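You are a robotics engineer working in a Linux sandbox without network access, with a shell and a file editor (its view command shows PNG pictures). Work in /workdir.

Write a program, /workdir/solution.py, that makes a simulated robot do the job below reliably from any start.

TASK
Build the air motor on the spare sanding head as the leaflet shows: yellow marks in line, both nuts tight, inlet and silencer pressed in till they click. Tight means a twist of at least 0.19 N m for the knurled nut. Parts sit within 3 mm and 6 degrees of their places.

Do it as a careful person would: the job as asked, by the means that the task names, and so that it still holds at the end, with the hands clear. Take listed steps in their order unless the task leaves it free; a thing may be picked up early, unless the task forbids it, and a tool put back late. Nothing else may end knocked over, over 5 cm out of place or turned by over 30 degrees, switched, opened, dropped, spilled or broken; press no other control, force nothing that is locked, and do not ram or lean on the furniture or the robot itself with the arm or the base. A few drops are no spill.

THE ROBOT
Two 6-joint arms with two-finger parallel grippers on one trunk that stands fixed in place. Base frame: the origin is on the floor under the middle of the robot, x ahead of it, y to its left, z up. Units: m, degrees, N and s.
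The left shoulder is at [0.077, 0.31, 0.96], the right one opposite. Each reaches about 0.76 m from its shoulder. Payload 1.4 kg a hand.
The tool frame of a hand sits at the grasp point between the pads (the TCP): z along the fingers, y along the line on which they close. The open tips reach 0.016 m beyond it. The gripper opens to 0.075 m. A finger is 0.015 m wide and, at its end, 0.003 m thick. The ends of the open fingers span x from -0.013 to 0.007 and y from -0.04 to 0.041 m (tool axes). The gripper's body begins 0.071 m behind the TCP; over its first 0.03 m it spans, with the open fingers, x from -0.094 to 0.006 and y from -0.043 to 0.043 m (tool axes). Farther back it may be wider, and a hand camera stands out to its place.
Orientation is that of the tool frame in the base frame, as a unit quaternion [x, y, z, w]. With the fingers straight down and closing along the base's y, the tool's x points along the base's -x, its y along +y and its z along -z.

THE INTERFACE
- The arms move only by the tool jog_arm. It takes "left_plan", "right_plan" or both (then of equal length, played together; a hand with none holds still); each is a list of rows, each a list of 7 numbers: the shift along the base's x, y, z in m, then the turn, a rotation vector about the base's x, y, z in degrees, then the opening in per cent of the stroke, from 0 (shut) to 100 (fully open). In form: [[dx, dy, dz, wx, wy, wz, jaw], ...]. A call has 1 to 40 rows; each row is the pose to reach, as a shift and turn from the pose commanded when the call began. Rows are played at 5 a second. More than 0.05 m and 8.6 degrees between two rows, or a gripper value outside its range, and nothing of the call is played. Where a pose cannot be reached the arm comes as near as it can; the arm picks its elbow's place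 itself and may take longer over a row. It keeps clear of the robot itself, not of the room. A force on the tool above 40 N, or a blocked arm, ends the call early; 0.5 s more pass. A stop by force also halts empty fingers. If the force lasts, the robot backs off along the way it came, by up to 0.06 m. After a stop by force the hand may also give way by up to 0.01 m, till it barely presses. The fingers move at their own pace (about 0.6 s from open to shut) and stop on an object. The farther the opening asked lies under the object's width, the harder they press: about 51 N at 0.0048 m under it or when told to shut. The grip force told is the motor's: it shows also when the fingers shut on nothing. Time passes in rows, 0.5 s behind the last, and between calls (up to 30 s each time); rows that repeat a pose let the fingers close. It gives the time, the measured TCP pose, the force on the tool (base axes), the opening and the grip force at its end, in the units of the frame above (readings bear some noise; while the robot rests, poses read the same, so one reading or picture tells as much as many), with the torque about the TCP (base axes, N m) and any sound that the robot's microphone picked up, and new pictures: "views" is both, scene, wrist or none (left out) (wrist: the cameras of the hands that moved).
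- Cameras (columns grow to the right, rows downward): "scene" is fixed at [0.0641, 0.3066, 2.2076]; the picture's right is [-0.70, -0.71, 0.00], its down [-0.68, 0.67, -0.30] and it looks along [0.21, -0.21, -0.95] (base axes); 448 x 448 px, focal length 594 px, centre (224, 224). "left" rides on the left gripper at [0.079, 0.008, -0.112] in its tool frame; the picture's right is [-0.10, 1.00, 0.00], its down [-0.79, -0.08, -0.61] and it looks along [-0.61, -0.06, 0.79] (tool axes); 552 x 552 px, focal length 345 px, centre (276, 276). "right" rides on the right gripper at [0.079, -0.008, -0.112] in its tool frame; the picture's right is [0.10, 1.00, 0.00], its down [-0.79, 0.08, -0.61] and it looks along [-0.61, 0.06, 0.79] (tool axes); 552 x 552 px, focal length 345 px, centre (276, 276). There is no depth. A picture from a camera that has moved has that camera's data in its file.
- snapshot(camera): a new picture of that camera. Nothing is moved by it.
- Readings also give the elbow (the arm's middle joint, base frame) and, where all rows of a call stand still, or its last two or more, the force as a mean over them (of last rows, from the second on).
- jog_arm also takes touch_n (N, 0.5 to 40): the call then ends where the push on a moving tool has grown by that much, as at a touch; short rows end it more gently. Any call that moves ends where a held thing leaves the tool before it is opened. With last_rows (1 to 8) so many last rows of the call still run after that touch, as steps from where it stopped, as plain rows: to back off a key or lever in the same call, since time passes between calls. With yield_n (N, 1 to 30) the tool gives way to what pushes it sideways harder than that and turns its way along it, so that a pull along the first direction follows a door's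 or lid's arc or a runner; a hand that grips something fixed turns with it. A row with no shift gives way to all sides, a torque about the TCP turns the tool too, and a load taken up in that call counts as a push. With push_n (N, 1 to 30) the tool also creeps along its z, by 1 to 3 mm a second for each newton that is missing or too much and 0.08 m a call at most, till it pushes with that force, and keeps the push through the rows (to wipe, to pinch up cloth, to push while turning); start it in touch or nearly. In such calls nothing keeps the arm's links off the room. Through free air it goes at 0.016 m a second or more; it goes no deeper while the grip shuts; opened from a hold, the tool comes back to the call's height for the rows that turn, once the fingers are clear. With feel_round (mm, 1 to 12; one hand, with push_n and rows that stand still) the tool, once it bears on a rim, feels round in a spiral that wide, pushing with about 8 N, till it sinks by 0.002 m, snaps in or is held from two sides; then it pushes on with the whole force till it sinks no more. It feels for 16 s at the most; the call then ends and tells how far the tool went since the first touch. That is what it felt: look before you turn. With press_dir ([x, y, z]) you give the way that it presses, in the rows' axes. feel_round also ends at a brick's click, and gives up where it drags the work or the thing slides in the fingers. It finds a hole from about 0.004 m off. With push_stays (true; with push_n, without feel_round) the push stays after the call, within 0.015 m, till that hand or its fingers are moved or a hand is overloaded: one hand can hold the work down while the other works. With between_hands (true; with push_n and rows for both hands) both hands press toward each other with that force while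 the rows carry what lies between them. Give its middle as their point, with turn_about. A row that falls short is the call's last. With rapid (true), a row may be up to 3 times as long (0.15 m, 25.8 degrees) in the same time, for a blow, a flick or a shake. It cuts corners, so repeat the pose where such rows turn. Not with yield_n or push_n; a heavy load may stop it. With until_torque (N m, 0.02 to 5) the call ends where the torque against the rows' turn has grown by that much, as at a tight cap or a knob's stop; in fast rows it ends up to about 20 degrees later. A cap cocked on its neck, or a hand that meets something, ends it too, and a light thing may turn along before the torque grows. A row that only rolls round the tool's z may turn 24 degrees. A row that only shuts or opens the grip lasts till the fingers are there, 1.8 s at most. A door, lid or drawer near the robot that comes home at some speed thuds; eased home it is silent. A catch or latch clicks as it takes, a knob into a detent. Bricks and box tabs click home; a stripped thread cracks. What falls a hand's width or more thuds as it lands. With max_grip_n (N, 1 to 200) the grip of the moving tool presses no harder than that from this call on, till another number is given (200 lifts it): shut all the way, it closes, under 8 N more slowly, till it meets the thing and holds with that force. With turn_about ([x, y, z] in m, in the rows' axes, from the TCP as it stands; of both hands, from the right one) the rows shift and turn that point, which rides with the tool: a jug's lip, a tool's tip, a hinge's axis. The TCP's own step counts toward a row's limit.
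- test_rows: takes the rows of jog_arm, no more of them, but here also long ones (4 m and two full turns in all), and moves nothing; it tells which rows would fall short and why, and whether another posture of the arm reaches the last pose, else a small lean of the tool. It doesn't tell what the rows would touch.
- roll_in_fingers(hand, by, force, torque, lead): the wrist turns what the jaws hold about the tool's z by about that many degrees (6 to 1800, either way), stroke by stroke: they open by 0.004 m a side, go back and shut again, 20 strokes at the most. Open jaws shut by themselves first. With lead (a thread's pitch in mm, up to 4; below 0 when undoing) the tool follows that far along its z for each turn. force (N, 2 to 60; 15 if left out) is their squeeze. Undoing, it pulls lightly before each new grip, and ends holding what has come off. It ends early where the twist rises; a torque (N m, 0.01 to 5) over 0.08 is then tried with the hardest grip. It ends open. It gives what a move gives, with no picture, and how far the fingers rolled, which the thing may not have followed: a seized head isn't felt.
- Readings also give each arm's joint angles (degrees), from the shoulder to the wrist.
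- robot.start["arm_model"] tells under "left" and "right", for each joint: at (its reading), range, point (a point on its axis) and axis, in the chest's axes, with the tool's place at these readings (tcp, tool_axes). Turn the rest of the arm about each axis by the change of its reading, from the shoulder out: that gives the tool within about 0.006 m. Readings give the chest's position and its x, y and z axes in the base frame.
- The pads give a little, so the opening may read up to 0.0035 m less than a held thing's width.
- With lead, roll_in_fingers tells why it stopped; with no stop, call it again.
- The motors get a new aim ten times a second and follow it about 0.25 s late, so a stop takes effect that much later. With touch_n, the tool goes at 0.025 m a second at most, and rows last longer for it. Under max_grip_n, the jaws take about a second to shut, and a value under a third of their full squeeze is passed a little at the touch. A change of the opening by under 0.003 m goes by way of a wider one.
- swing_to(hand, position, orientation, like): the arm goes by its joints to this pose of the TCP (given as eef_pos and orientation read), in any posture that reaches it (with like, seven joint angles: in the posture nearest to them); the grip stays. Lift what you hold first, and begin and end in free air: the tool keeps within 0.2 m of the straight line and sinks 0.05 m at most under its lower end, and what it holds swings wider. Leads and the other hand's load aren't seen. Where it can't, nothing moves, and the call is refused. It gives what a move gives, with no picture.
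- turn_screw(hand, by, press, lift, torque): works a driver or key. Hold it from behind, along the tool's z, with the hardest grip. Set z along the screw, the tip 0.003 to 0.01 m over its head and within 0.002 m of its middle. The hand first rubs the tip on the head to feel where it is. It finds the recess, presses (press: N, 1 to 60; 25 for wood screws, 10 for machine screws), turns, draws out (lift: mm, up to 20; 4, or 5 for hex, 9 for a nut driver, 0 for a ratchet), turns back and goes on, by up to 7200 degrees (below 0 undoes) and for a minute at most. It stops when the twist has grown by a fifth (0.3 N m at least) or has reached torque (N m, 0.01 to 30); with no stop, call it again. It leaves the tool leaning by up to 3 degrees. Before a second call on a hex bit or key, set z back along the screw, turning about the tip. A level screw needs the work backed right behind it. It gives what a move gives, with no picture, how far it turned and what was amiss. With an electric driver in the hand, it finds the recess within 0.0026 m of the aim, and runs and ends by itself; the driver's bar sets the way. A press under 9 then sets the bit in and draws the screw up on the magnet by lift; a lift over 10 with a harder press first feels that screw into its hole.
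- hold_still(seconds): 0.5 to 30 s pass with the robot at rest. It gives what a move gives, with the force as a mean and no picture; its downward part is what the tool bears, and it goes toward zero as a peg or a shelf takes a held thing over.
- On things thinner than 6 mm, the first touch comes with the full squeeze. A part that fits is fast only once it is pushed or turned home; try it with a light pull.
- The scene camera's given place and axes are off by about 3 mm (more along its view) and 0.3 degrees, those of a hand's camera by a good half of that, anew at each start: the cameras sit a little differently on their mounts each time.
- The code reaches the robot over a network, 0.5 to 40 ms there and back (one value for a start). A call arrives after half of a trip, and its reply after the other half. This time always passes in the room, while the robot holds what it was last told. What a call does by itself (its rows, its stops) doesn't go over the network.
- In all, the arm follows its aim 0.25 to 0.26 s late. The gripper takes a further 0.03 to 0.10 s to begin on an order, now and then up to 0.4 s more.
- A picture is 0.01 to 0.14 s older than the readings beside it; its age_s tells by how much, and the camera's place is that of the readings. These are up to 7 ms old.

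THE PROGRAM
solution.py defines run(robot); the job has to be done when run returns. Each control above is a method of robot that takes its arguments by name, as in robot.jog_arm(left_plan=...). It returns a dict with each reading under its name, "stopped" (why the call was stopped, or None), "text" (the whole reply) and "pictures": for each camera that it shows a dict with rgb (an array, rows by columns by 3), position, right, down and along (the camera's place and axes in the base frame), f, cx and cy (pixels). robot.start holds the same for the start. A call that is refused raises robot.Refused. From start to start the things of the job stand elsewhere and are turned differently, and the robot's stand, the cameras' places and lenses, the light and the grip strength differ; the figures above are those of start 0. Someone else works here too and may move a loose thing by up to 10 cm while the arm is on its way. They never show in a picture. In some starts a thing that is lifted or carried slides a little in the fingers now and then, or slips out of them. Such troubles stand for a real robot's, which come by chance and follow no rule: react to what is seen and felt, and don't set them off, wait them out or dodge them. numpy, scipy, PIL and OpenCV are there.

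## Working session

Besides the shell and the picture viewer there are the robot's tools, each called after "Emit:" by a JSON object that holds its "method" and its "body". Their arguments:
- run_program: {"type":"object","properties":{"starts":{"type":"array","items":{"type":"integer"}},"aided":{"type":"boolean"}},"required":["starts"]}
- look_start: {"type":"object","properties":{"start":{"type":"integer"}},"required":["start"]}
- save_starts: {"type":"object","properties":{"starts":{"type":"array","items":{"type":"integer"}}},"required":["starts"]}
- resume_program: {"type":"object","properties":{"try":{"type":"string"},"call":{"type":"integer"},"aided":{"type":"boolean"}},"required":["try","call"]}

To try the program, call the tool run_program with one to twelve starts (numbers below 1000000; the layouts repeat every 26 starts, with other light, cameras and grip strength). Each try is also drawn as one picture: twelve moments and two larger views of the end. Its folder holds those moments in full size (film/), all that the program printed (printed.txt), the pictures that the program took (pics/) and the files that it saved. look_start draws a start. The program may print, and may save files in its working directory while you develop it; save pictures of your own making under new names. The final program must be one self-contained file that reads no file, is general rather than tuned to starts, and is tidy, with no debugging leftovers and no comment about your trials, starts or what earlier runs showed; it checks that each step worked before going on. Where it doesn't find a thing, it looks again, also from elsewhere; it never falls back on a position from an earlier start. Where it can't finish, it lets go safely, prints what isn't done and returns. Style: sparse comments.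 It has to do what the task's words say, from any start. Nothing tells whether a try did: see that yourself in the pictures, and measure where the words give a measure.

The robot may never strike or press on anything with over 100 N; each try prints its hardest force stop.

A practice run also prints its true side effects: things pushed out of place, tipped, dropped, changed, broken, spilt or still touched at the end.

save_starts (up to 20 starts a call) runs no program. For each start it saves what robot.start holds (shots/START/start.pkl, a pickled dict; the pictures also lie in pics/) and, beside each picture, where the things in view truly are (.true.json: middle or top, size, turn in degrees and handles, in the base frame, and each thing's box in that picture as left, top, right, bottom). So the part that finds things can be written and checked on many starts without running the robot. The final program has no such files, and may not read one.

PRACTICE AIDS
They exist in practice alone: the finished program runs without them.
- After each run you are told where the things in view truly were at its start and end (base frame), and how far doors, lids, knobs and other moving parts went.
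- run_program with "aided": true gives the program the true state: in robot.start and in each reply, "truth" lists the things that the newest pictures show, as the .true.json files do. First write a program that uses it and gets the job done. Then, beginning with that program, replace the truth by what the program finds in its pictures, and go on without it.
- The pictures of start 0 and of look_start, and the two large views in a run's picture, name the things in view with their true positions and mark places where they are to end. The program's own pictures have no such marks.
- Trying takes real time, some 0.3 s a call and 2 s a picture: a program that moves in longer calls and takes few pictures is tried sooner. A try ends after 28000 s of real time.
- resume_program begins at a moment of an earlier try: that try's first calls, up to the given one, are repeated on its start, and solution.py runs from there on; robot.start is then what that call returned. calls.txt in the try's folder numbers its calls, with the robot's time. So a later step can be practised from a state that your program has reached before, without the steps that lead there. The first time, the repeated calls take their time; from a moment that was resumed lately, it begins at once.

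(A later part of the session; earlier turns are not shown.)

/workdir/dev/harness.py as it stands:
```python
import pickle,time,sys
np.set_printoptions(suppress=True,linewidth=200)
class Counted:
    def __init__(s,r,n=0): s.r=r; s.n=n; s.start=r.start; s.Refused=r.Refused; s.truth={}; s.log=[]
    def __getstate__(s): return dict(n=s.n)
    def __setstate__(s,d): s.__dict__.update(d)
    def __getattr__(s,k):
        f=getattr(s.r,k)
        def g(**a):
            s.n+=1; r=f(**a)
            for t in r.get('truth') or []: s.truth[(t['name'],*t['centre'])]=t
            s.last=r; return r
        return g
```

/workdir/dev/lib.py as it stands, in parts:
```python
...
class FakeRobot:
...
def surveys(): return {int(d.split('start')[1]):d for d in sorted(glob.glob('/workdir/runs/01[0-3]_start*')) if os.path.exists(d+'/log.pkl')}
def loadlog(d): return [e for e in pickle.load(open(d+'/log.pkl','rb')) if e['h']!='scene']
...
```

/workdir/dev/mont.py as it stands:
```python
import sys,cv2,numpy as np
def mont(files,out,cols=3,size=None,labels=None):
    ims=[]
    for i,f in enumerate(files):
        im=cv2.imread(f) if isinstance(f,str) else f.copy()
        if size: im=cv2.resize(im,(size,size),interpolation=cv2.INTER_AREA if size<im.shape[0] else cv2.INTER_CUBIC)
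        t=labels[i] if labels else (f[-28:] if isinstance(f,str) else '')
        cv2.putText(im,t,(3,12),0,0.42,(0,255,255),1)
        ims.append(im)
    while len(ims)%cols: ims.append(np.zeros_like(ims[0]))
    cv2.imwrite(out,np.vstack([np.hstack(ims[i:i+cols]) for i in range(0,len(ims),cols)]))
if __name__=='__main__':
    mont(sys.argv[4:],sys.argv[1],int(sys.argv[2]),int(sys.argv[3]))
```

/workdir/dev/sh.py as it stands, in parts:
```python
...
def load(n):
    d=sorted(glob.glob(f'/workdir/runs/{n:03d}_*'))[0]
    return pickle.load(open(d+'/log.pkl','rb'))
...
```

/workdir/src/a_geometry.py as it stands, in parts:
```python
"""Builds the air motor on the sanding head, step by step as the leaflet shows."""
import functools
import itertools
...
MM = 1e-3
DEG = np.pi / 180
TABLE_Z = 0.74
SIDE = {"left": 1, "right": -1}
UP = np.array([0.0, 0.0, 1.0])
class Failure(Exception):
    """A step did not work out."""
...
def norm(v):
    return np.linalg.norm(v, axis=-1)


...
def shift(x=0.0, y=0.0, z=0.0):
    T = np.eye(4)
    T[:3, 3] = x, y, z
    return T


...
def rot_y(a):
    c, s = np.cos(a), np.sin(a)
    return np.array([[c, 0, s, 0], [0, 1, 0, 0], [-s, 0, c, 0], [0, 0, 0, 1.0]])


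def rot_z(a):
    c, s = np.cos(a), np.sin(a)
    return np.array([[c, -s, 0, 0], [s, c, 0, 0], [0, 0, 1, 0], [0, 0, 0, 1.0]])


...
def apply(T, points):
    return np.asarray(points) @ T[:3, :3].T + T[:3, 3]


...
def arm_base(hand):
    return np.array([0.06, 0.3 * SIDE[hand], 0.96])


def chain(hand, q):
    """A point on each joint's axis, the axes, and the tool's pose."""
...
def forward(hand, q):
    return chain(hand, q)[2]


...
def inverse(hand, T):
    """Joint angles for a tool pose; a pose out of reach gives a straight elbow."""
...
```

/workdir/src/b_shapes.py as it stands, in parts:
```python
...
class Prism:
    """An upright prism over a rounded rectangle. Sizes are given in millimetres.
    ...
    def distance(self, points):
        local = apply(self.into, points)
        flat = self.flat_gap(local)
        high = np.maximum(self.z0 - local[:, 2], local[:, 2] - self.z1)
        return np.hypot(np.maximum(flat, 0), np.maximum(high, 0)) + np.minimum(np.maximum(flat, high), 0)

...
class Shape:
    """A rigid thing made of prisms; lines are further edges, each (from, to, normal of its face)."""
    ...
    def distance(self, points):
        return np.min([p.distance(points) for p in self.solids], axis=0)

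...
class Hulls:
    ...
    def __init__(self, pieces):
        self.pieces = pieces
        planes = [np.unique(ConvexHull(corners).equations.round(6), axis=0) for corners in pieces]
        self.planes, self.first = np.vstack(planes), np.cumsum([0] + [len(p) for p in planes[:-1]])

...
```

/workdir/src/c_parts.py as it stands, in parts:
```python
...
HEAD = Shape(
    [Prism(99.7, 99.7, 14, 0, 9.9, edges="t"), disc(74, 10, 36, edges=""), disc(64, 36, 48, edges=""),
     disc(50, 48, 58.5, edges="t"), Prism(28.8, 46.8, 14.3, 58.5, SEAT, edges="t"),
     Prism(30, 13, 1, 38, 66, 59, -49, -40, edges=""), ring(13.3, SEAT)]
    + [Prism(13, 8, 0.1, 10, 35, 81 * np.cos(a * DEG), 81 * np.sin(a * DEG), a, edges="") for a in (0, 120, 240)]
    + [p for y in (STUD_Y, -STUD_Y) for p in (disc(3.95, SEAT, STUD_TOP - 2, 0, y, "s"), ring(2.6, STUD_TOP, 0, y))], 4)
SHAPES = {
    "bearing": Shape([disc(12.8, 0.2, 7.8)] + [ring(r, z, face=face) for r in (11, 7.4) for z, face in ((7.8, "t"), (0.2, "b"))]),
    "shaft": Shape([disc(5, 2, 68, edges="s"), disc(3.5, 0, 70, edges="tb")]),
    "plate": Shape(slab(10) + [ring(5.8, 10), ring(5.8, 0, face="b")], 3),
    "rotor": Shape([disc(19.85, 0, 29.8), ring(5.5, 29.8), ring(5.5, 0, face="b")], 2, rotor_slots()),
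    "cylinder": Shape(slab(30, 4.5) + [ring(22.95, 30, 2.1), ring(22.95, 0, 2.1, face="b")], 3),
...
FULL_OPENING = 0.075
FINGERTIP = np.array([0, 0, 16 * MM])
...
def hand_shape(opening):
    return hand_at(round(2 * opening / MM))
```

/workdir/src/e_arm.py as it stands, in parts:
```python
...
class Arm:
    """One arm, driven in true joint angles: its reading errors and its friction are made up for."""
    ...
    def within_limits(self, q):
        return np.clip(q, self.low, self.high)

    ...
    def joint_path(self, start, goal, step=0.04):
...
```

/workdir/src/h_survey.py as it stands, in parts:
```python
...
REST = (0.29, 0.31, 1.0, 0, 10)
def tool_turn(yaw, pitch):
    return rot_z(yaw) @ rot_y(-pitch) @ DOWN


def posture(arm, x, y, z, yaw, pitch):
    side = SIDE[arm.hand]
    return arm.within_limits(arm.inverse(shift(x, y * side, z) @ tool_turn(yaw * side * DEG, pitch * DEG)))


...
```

```bash
cd /workdir && cat > src/g_room.py <<'E'
# ---------------------------------------------------------------- keeping clear of things

# Balls round the hand's motor and camera, and coarser ones round its fingers: x, y, z and radius in the tool frame.
HAND_BALLS = np.array([[-44, 0, -115, 32], [-44, 0, -142, 32], [-44, 0, -170, 36], [15, 0, -135, 16], [45, 4, -135, 16],
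                       [87, 8, -123, 31]]) * MM
FINGER_BALLS = np.array([[-3, 2, 4, 15], [-18, 8, -28, 28], [-20, 10, -70, 36], [-68, 10, -68, 36]]) * MM
PLATFORM_X, PLATFORM_Z = 0.14, 0.92


class Thing:
    def __init__(self, kind, T, shape=None):
        self.kind, self.pose, self.shape = kind, T, shape or SHAPES[kind]
        self.built = False

    @property
    def middle(self):
        return apply(self.pose, self.shape.height / 2 * UP)

    @property
    def cloud(self):
        return apply(self.pose, self.shape.cloud)


def arm_balls(arm, q):
    """The tool's pose, and the centres and radii of balls that cover the arm from the palm back."""
    points, axes, T = chain(arm.hand, q)
    _, shoulder, elbow, wrist, knuckle, _ = points
    centres = np.vstack([apply(T, HAND_BALLS[:, :3] * [1, SIDE[arm.hand], 1]), knuckle + 0.03 * axes[4], knuckle + 0.062 * axes[4],
                         wrist + 0.05 * axes[4], wrist + np.outer([0, 0.2, 0.4, 0.6, 0.8, 1], elbow - wrist), (elbow + shoulder) / 2])
    return arm.base @ T, apply(arm.base, centres), np.r_[HAND_BALLS[:, 3], 0.036, 0.04, 0.03, np.full(7, 0.045)]


def finger_balls(T, opening):
    centres = FINGER_BALLS[:, :3] + [0, opening / 2, 0]
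    return apply(T, np.vstack([centres, centres * [1, -1, 1]])), np.tile(FINGER_BALLS[:, 3], 2)


class Space:
    """What one arm must keep clear of. Clearances are ratios: 1 is just enough for comfort, 0 is a touch."""

    def __init__(self, arm, things, walls, other=None, other_postures=()):
        self.arm, self.walls = arm, walls
        self.cloud = np.vstack([thing.cloud for thing in things])
        self.tree = cKDTree(self.cloud, balanced_tree=False)
        self.focus, self.nearby = np.zeros(3), None
        self.other_centres, self.other_radii = np.zeros((1, 3)), np.zeros(1)
        for q in other_postures:
            T, centres, radii = arm_balls(other, q)
            fingers, finger_radii = finger_balls(T, max(other.opening, other.width))
            self.other_centres = np.vstack([self.other_centres, centres, fingers])
            self.other_radii = np.r_[self.other_radii, radii, finger_radii]

    def near(self, point):
        if norm(point - self.focus) > 0.03:
            self.focus, self.nearby = point, self.cloud[self.tree.query_ball_point(point, 0.19)]
        return self.nearby

    def clearance(self, q, opening, footing=False):
        """With footing, what lies lower than the fingertips may be as close to them as it likes."""
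        T, centres, radii = arm_balls(self.arm, q)
        hand = hand_shape(opening)
        corners = apply(T, hand.corners)
        room = min((centres[:, 2] - radii).min(), corners[hand.corners[:, 2] < 0, 2].min() + 4 * MM) - TABLE_Z
        if room < 0:
            return room / (9 * MM)
        room = min(room, (self.tree.query(centres, distance_upper_bound=0.09)[0] - radii).min())
        fingers, finger_radii = finger_balls(T, opening)
        own = np.vstack([centres[:8], fingers])
        room = min(room, (np.hypot(np.maximum(own[:, 0] - PLATFORM_X, 0), np.maximum(own[:, 2] - PLATFORM_Z, 0)) - 0.036).min(),
                   norm(own[:, None] - [arm_base(self.arm.hand), centres[-1]]).min() - 0.1)
        centres, radii = np.vstack([centres, fingers]), np.r_[radii, finger_radii]
        room = min(room, (centres[:, :2] @ self.walls[:, :2].T + self.walls[:, 2] - radii[:, None]).min(),
                   (norm(centres[:, None] - self.other_centres) - radii[:, None] - self.other_radii).min() - 12 * MM)
        ratio = min(room / (9 * MM), 4.0)
        if ratio < 0:
            return ratio
        points = self.near(T[:3, 3])
        local = (points - T[:3, 3]) @ T[:3, :3]
        close = (np.abs(local - [-0.044, 0, -0.042]) < [0.07, 0.045 + max(opening / 2, 0.02), 0.08]).all(1)
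        if footing:
            close &= (points[:, 2] > corners[hand.corners[:, 2] > 0, 2].min() - 0.2 * MM) | (local[:, 2] < -0.02)
        local = local[close]
        if len(local):
            ratio = min(ratio, (hand.distance(local) / (1.2 * MM + 0.035 * norm(local - FINGERTIP))).min())
        return ratio

    def comfort(self, T, opening):
        """How good a tool pose is for working in, by reach and clearance; 0 or less is impossible."""
        q = self.arm.inverse(T)
        margin = self.arm.margin(q) / DEG
        if margin < 0:
            return -1.0
        clear = self.clearance(q, opening, footing=True)
        return min(clear, 0.7 + margin / 6, 2.0) * (1 - 0.15 * np.exp(-margin / 12) - 0.1 * np.exp(-max(clear, 0) / 2))

    def passage(self, q, opening):
        """The clearance on the move, which takes in the fingertips and what they hold."""
        T = self.arm.forward(q)
        points = apply(T, FINGERTIP + np.outer([-0.5, 0.5], [0, opening, 0]))
        if self.arm.held:
            points = np.vstack([points, apply(T @ self.arm.in_hand, self.arm.held.shape.cloud[::7])])
        room = min(self.tree.query(points, distance_upper_bound=0.04)[0].min(), points[:, 2].min() - TABLE_Z)
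        return min(room / (9 * MM), self.clearance(q, opening))

    def route(self, start, goal, opening):
        """Postures that lead from start to goal, lifted as far as needed."""
        def raised(q, by):
            return self.arm.within_limits(self.arm.inverse(shift(z=by) @ self.arm.forward(q))) if by else q

        def tightest(stops):
            worst = np.inf
            for a, b in zip(stops, stops[1:]):
                for q in self.arm.joint_path(a, b, 0.015):
                    tip = self.arm.forward(q)[:3, 3]
                    need = min(2.5, *(0.7 * min(c, 2.5) - 0.3 + norm(tip - end) / 0.04 for c, end in ends))
                    worst = min(worst, self.passage(q, opening) - need)
            return worst

        ends = [(self.passage(q, opening), self.arm.forward(q)[:3, 3]) for q in (start, goal)]
        heights = np.array([end[2] for _, end in ends])
        ways = [[start, goal]]
        for level, tilt in ((heights.max(), 0), (heights.max() + 0.04, 0), (max(heights.max() + 0.06, 0.97), 0), (1.0, 0.25)):
            a, b = (raised(q, max(level - z, 0)) - [0, tilt, 0, 0, 0, 0] for q, z in zip((start, goal), heights))
            ways += [[start, a, b, goal]] + [[start, a, posture(self.arm, *REST), b, goal]] * int(level >= 0.97)
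        tried = []
        for stops in sorted(ways, key=len):
            tried.append((tightest(stops), stops))
            if tried[-1][0] >= 0:
                break
        worst, stops = max(tried, key=lambda t: t[0])
        if worst < -1.5:
            raise Failure(f"no free way for the {self.arm.hand} arm")
        return stops
E
cat > src/j_grasps.py <<'E'
# ---------------------------------------------------------------- choosing grasps

# width and height of the fingertips (mm), squeeze (N), weight (N), angle after which the part looks the same (degrees)
Grip = collections.namedtuple("Grip", "width height squeeze weight symmetry")
GRIPS = {
    "bearing": Grip(26, 3.5, 20, 0.2, 0), "shaft": Grip(10, 46, 25, 0.4, 0), "plate": Grip(58, 2.5, 45, 1.0, 180),
    "rotor": Grip(40, 14, 30, 0.8, 0), "cylinder": Grip(58, 13, 45, 1.5, 360), "vane": Grip(11, 22, 10, 0, 180),
    "cover": Grip(58, 4, 45, 1.5, 360), "washer": Grip(17, -2.5, 10, 0, 0), "nut": Grip(24.5, 7, 20, 0.2, 0),
    "inlet": Grip(15, 15, 40, 0.2, 0), "silencer": Grip(16, 18, 40, 0.1, 0),
}
Grasp = collections.namedtuple("Grasp", "score arm tool opening")
WORKABLE, GOOD = 0.3, 0.9


def spins(kind, step=15):
    return [rot_z(a * DEG) for a in range(0, 360, GRIPS[kind].symmetry or step)]


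def pinch(height, pitch, offset=0.0, azimuth=np.pi / 2):
    """The tool's pose, in a part's frame, with the lowest corner of the fingertips at that height."""
    along = 4 * MM * np.clip(pitch / (25 * DEG), -1, 1)
    lift = (6 * MM - abs(along)) * np.sin(abs(pitch))
    return shift(0, offset, height + lift) @ tool_turn(azimuth, pitch) @ shift(-along, 0, -FINGERTIP[2])


def holds(kind):
    """Ways to hold a part, each with a factor that tells how well it is liked."""
    grip = GRIPS[kind]
    offsets = (0, -10, 10, -20, 20) if grip.width > 50 else (0,)
    azimuths = (90, -90) if grip.symmetry == 360 else (90,)
    return [(pinch(grip.height * MM, pitch * DEG, offset * MM, azimuth * DEG), 1 - (offset / 32) ** 2 - abs(pitch) / 300)
            for pitch in range(-40, 61, 5) for offset in offsets for azimuth in azimuths]


def best_pick(space, kind, T, hold):
    """The best way to take a part at T with the given hold."""
    best, width = Grasp(0.0, space.arm, None, 0), GRIPS[kind].width * MM
    for spin in spins(kind):
        tool = T @ spin @ hold
        for play, liking in ((18 * MM, 1.0), (9 * MM, 0.6)):
            opening = min(width + play, FULL_OPENING)
            score = liking * space.comfort(tool, opening)
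            for rise in (0.015, 0.035):
                if score > best.score:
                    q = space.arm.within_limits(space.arm.inverse(shift(z=rise) @ tool))
                    score = min(score, liking * space.clearance(q, opening, footing=True))
            if score > best.score:
                best = Grasp(score, space.arm, tool, opening)
            if score > 1.2 or score <= -1:
                break
    return best


class Place:
    """Where a part is to go: its pose there, how far above that it first meets something, and how far it may slide alone."""

    def __init__(self, kind, T, entry=0.0, drops=(0,), rest_on=()):
        self.kind, self.pose, self.entry, self.drops = kind, T, entry * MM, np.array(drops) * MM
        self.sights = rest_on

    def best(self, space, hold, step=15):
        """The score, the part's pose and the drop of the best way to bring it here with the given hold."""
        best = 0.0, None, 0.0
        opening = GRIPS[self.kind].width * MM + RELEASE
        for spin in spins(self.kind, step):
            tool = self.pose @ spin @ hold
            above = space.comfort(shift(z=self.entry + 10 * MM) @ tool, opening)
            for drop in self.drops:
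                liking = 1 - (drop - self.drops[0]) / 0.07
                if liking * above <= best[0]:
                    break
                score = liking * min(above, space.comfort(shift(z=drop) @ tool, opening))
                if score > best[0]:
                    best = score, self.pose @ spin, drop
        return best


RELEASE = 3.2 * MM


def place_scores(spaces, place):
    """The holds that can bring a part to the place, the best first: (score, space, hold)."""
    scored = [(liking * place.best(space, hold)[0], space, hold) for space in spaces for hold, liking in holds(place.kind)]
    return sorted((s for s in scored if s[0] > WORKABLE), key=lambda s: -s[0])


def both(a, b):
    return 0.0 if min(a, b) <= 0 else (2 / (a ** -3 + b ** -3)) ** (1 / 3)


def direct_grasp(kind, T, scored, floor=0.0):
    """The best grasp of a part at T among the scored holds."""
    best = Grasp(floor, None, None, 0)
    for score, space, hold in scored:
        if both(score, 2) <= best.score:
            break
        grasp = best_pick(space, kind, T, hold)
        if both(score, grasp.score) > best.score:
            best = grasp._replace(score=both(score, grasp.score))
    return best
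E
sed -i 's/^import functools/import collections\nimport functools/' src/a_geometry.py
sed -i 's/        self.pieces = pieces/        self.pieces, self.corners = pieces, np.vstack(pieces)/' src/b_shapes.py
cat >> dev/harness.py <<'E'
NAMES={'ball bearing':'bearing','motor shaft':'shaft','end plate':'plate','rotor':'rotor','motor cylinder':'cylinder','vane':'vane','motor cover':'cover','washer':'washer','knurled nut':'nut','air inlet':'inlet','silencer':'silencer','vane block':'block','parts board':'board'}
def true_things(ts):
    out=[]
    for t in ts:
        T=shift(*t['centre'][:2],t['foot_top_z'][0])@rot_z((t['yaw']+(0 if t['name']=='vane' else 90))*DEG)
        if t['name']=='leaflet': out.append(Thing('leaflet',T@shift(-.0965)@rot_y(-61*DEG),Shape([Prism(151,210,.1,-1,0,151)],10)))
        elif t['name'] in NAMES: out.append(Thing(NAMES[t['name']],T))
    return out
E
cat > dev/p1.py <<'E'
from lib import *
exec(open('dev/harness.py').read())
HEADS=pickle.load(open('dev/heads.pkl','rb'))
for s,d in surveys().items():
    log=loadlog(d); H=HEADS[s%26]; things=true_things({(t['name'],*t['centre']):t for e in log for t in e['truth']}.values())+[Thing('head',H,HEAD)]
    arms=[Arm(FakeRobot(log[0]['reply']),h) for h in SIDE]; walls=np.array([[0,-1,H[1,3]+.58]]); t0=time.time(); out=[]
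    for kind,x,y,z,entry,drops in [('bearing',0,0,62,8,(5,)),('shaft',0,0,58,12,(0,)),('plate',0,0,70,81,(0,10,20)),('rotor',0,0,80,48,(0,8)),('cylinder',0,0,80,71,(0,8)),('plate',0,0,110,41,(0,)),('bearing',0,0,120,8,(0,)),('cover',0,0,120,31,(0,)),('washer',0,36,136,15,(4,)),('washer',0,-36,136,15,(4,)),('nut',0,36,147,4,(0,)),('nut',0,-36,147,4,(0,)),('inlet',-16,0,135,12,(0,)),('silencer',16,0,135,12,(0,))]:
        pl=Place(kind,H@shift(x*MM,y*MM,z*MM),entry,drops); res=[]
        for p in things:
            if p.kind==kind and not p.built:
                sp=[Space(a,[t for t in things if t is not p],walls) for a in arms]; sc=place_scores(sp,pl); g=direct_grasp(kind,p.pose,sc)
                res.append((g.score,sc[0][0] if sc else 0,direct_grasp(kind,p.pose,[(2,x,h) for x in sp for h,_ in holds(kind)]).score if g.score<.9 else 0,g,p))
        r=max(res,key=lambda r:r[0]); g=r[3]; r[4].pose=pl.pose; r[4].built=True
        out.append(f"{kind[:3]} {r[0]:.1f}"+(f"{g.arm.hand[0]}{np.arcsin(-g.tool[2,0])/DEG:.0f}" if g.arm else '')+(f"[{r[1]:.1f},{r[2]:.1f}]" if r[0]<.9 else ''))
    print(s,H[:2,3].round(2),*out,round(time.time()-t0))
E
python3 dev/p1.py
```

```text
4 [ 0.54 -0.  ] bea 1.4l45 sha 1.8l35 pla 1.3r45 rot 1.8r40 cyl 0.0[1.6,1.2] pla 0.7r-25[1.6,1.9] bea 1.8r35 cov 1.1r45 was 1.8r40 was 1.8r30 nut 1.8l30 nut 0.4r50[1.7,0.4] inl 1.8r30 sil 1.8r35 3
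0 [ 0.49 -0.  ] bea 1.5r15 sha 1.9l25 pla 1.7l35 rot 1.8r25 cyl 1.7r30 pla 1.8l35 bea 1.8l25 cov 1.8r30 was 1.8r30 was 1.9r20 nut 1.8r30 nut 1.9r20 inl 1.9r25 sil 1.8r30 4
1 [0.44 0.05] bea 1.9l5 sha 1.9l10 pla 1.8l10 rot 1.8l35 cyl 0.8l-20[1.8,2.0] pla 1.8r30 bea 1.9l20 cov 1.6r25 was 1.8r30 was 1.9r20 nut 1.9l25 nut 0.3r20[1.8,0.3] inl 1.9l15 sil 1.8r25 6
10 [0.44 0.05] bea 1.9l5 sha 1.9l10 pla 1.8l10 rot 1.9l0 cyl 1.9l20 pla 1.8r25 bea 1.7l25 cov 0.0[1.8,2.0] was 1.8r30 was 1.9r20 nut 1.9l15 nut 1.9r20 inl 1.9l15 sil 1.9l20 5
11 [ 0.39 -0.1 ] bea 1.9r0 sha 1.9l25 pla 1.7r-5 rot 1.9l25 cyl 0.0[1.8,2.0] pla 1.1r35 bea 1.9r0 cov 1.9r0 was 1.9r0 was 1.9r0 nut 1.9r0 nut 1.9r-10 inl 1.9r20 sil 1.9r10 6
12 [ 0.39 -0.1 ] bea 1.9r0 sha 1.9l25 pla 1.9r5 rot 1.9r15 cyl 0.7r-5[1.8,2.0] pla 1.9r0 bea 1.9r25 cov 0.3r-10[1.9,2.0] was 1.9r-5 was 1.9r-5 nut 1.9r10 nut 1.9r0 inl 1.9r0 sil 1.9r10 6
2 [ 0.54 -0.05] bea 1.4r45 sha 1.8l40 pla 1.6r40 rot 1.5l40 cyl 0.6l50[1.6,2.0] pla 1.6r40 bea 1.8r25 cov 0.0[1.6,2.0] was 1.8r35 was 1.9r25 nut 1.8r35 nut 1.9r25 inl 1.4r40 sil 1.8r30 3
29 [ 0.54 -0.05] bea 1.5r45 sha 1.8l40 pla 1.4r-25 rot 1.8l45 cyl 0.0[1.6,2.0] pla 1.2r40 bea 1.8l40 cov 1.6r40 was 1.8r35 was 1.9r25 nut 1.8r35 nut 1.9r25 inl 1.8r25 sil 1.8r30 3
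5 [ 0.44 -0.1 ] bea 1.9r5 sha 1.8l30 pla 1.9r10 rot 1.8l30 cyl 0.9r0 pla 1.8r35 bea 1.9r10 cov 1.9r5 was 1.9r15 was 1.9r0 nut 1.9r15 nut 1.9r15 inl 1.9r15 sil 1.9r15 5
6 [ 0.44 -0.05] bea 1.9r5 sha 1.9l25 pla 1.9r10 rot 1.8l25 cyl 1.6r35 pla 1.9r20 bea 1.9r10 cov 1.7r10 was 1.9r15 was 1.9r0 nut 1.9r20 nut 1.9r-5 inl 1.9r0 sil 1.9r25 5
7 [ 0.49 -0.  ] bea 1.5r45 sha 1.9l25 pla 1.7l35 rot 1.8l25 cyl 1.8l35 pla 1.8r30 bea 1.9r25 cov 0.0[1.7,2.0] was 1.8r30 was 1.9r20 nut 1.9l25 nut 1.9r25 inl 1.9r25 sil 1.8r30 3
8 [ 0.39 -0.  ] bea 1.9r5 sha 1.9l10 pla 1.9r10 rot 1.9l15 cyl 1.8r35 pla 0.0[1.8,0.0] bea 1.8l-20 cov 0.0[1.8,2.0] was 1.9r15 was 1.9r0 nut 1.9l10 nut 1.9r20 inl 1.9r-5 sil 1.9r15 6Traceback (most recent call last):
  File "/workdir/dev/p1.py", line 13, in <module>
    r=max(res,key=lambda r:r[0]); g=r[3]; r[4].pose=pl.pose; r[4].built=True
ValueError: max() iterable argument is empty
```

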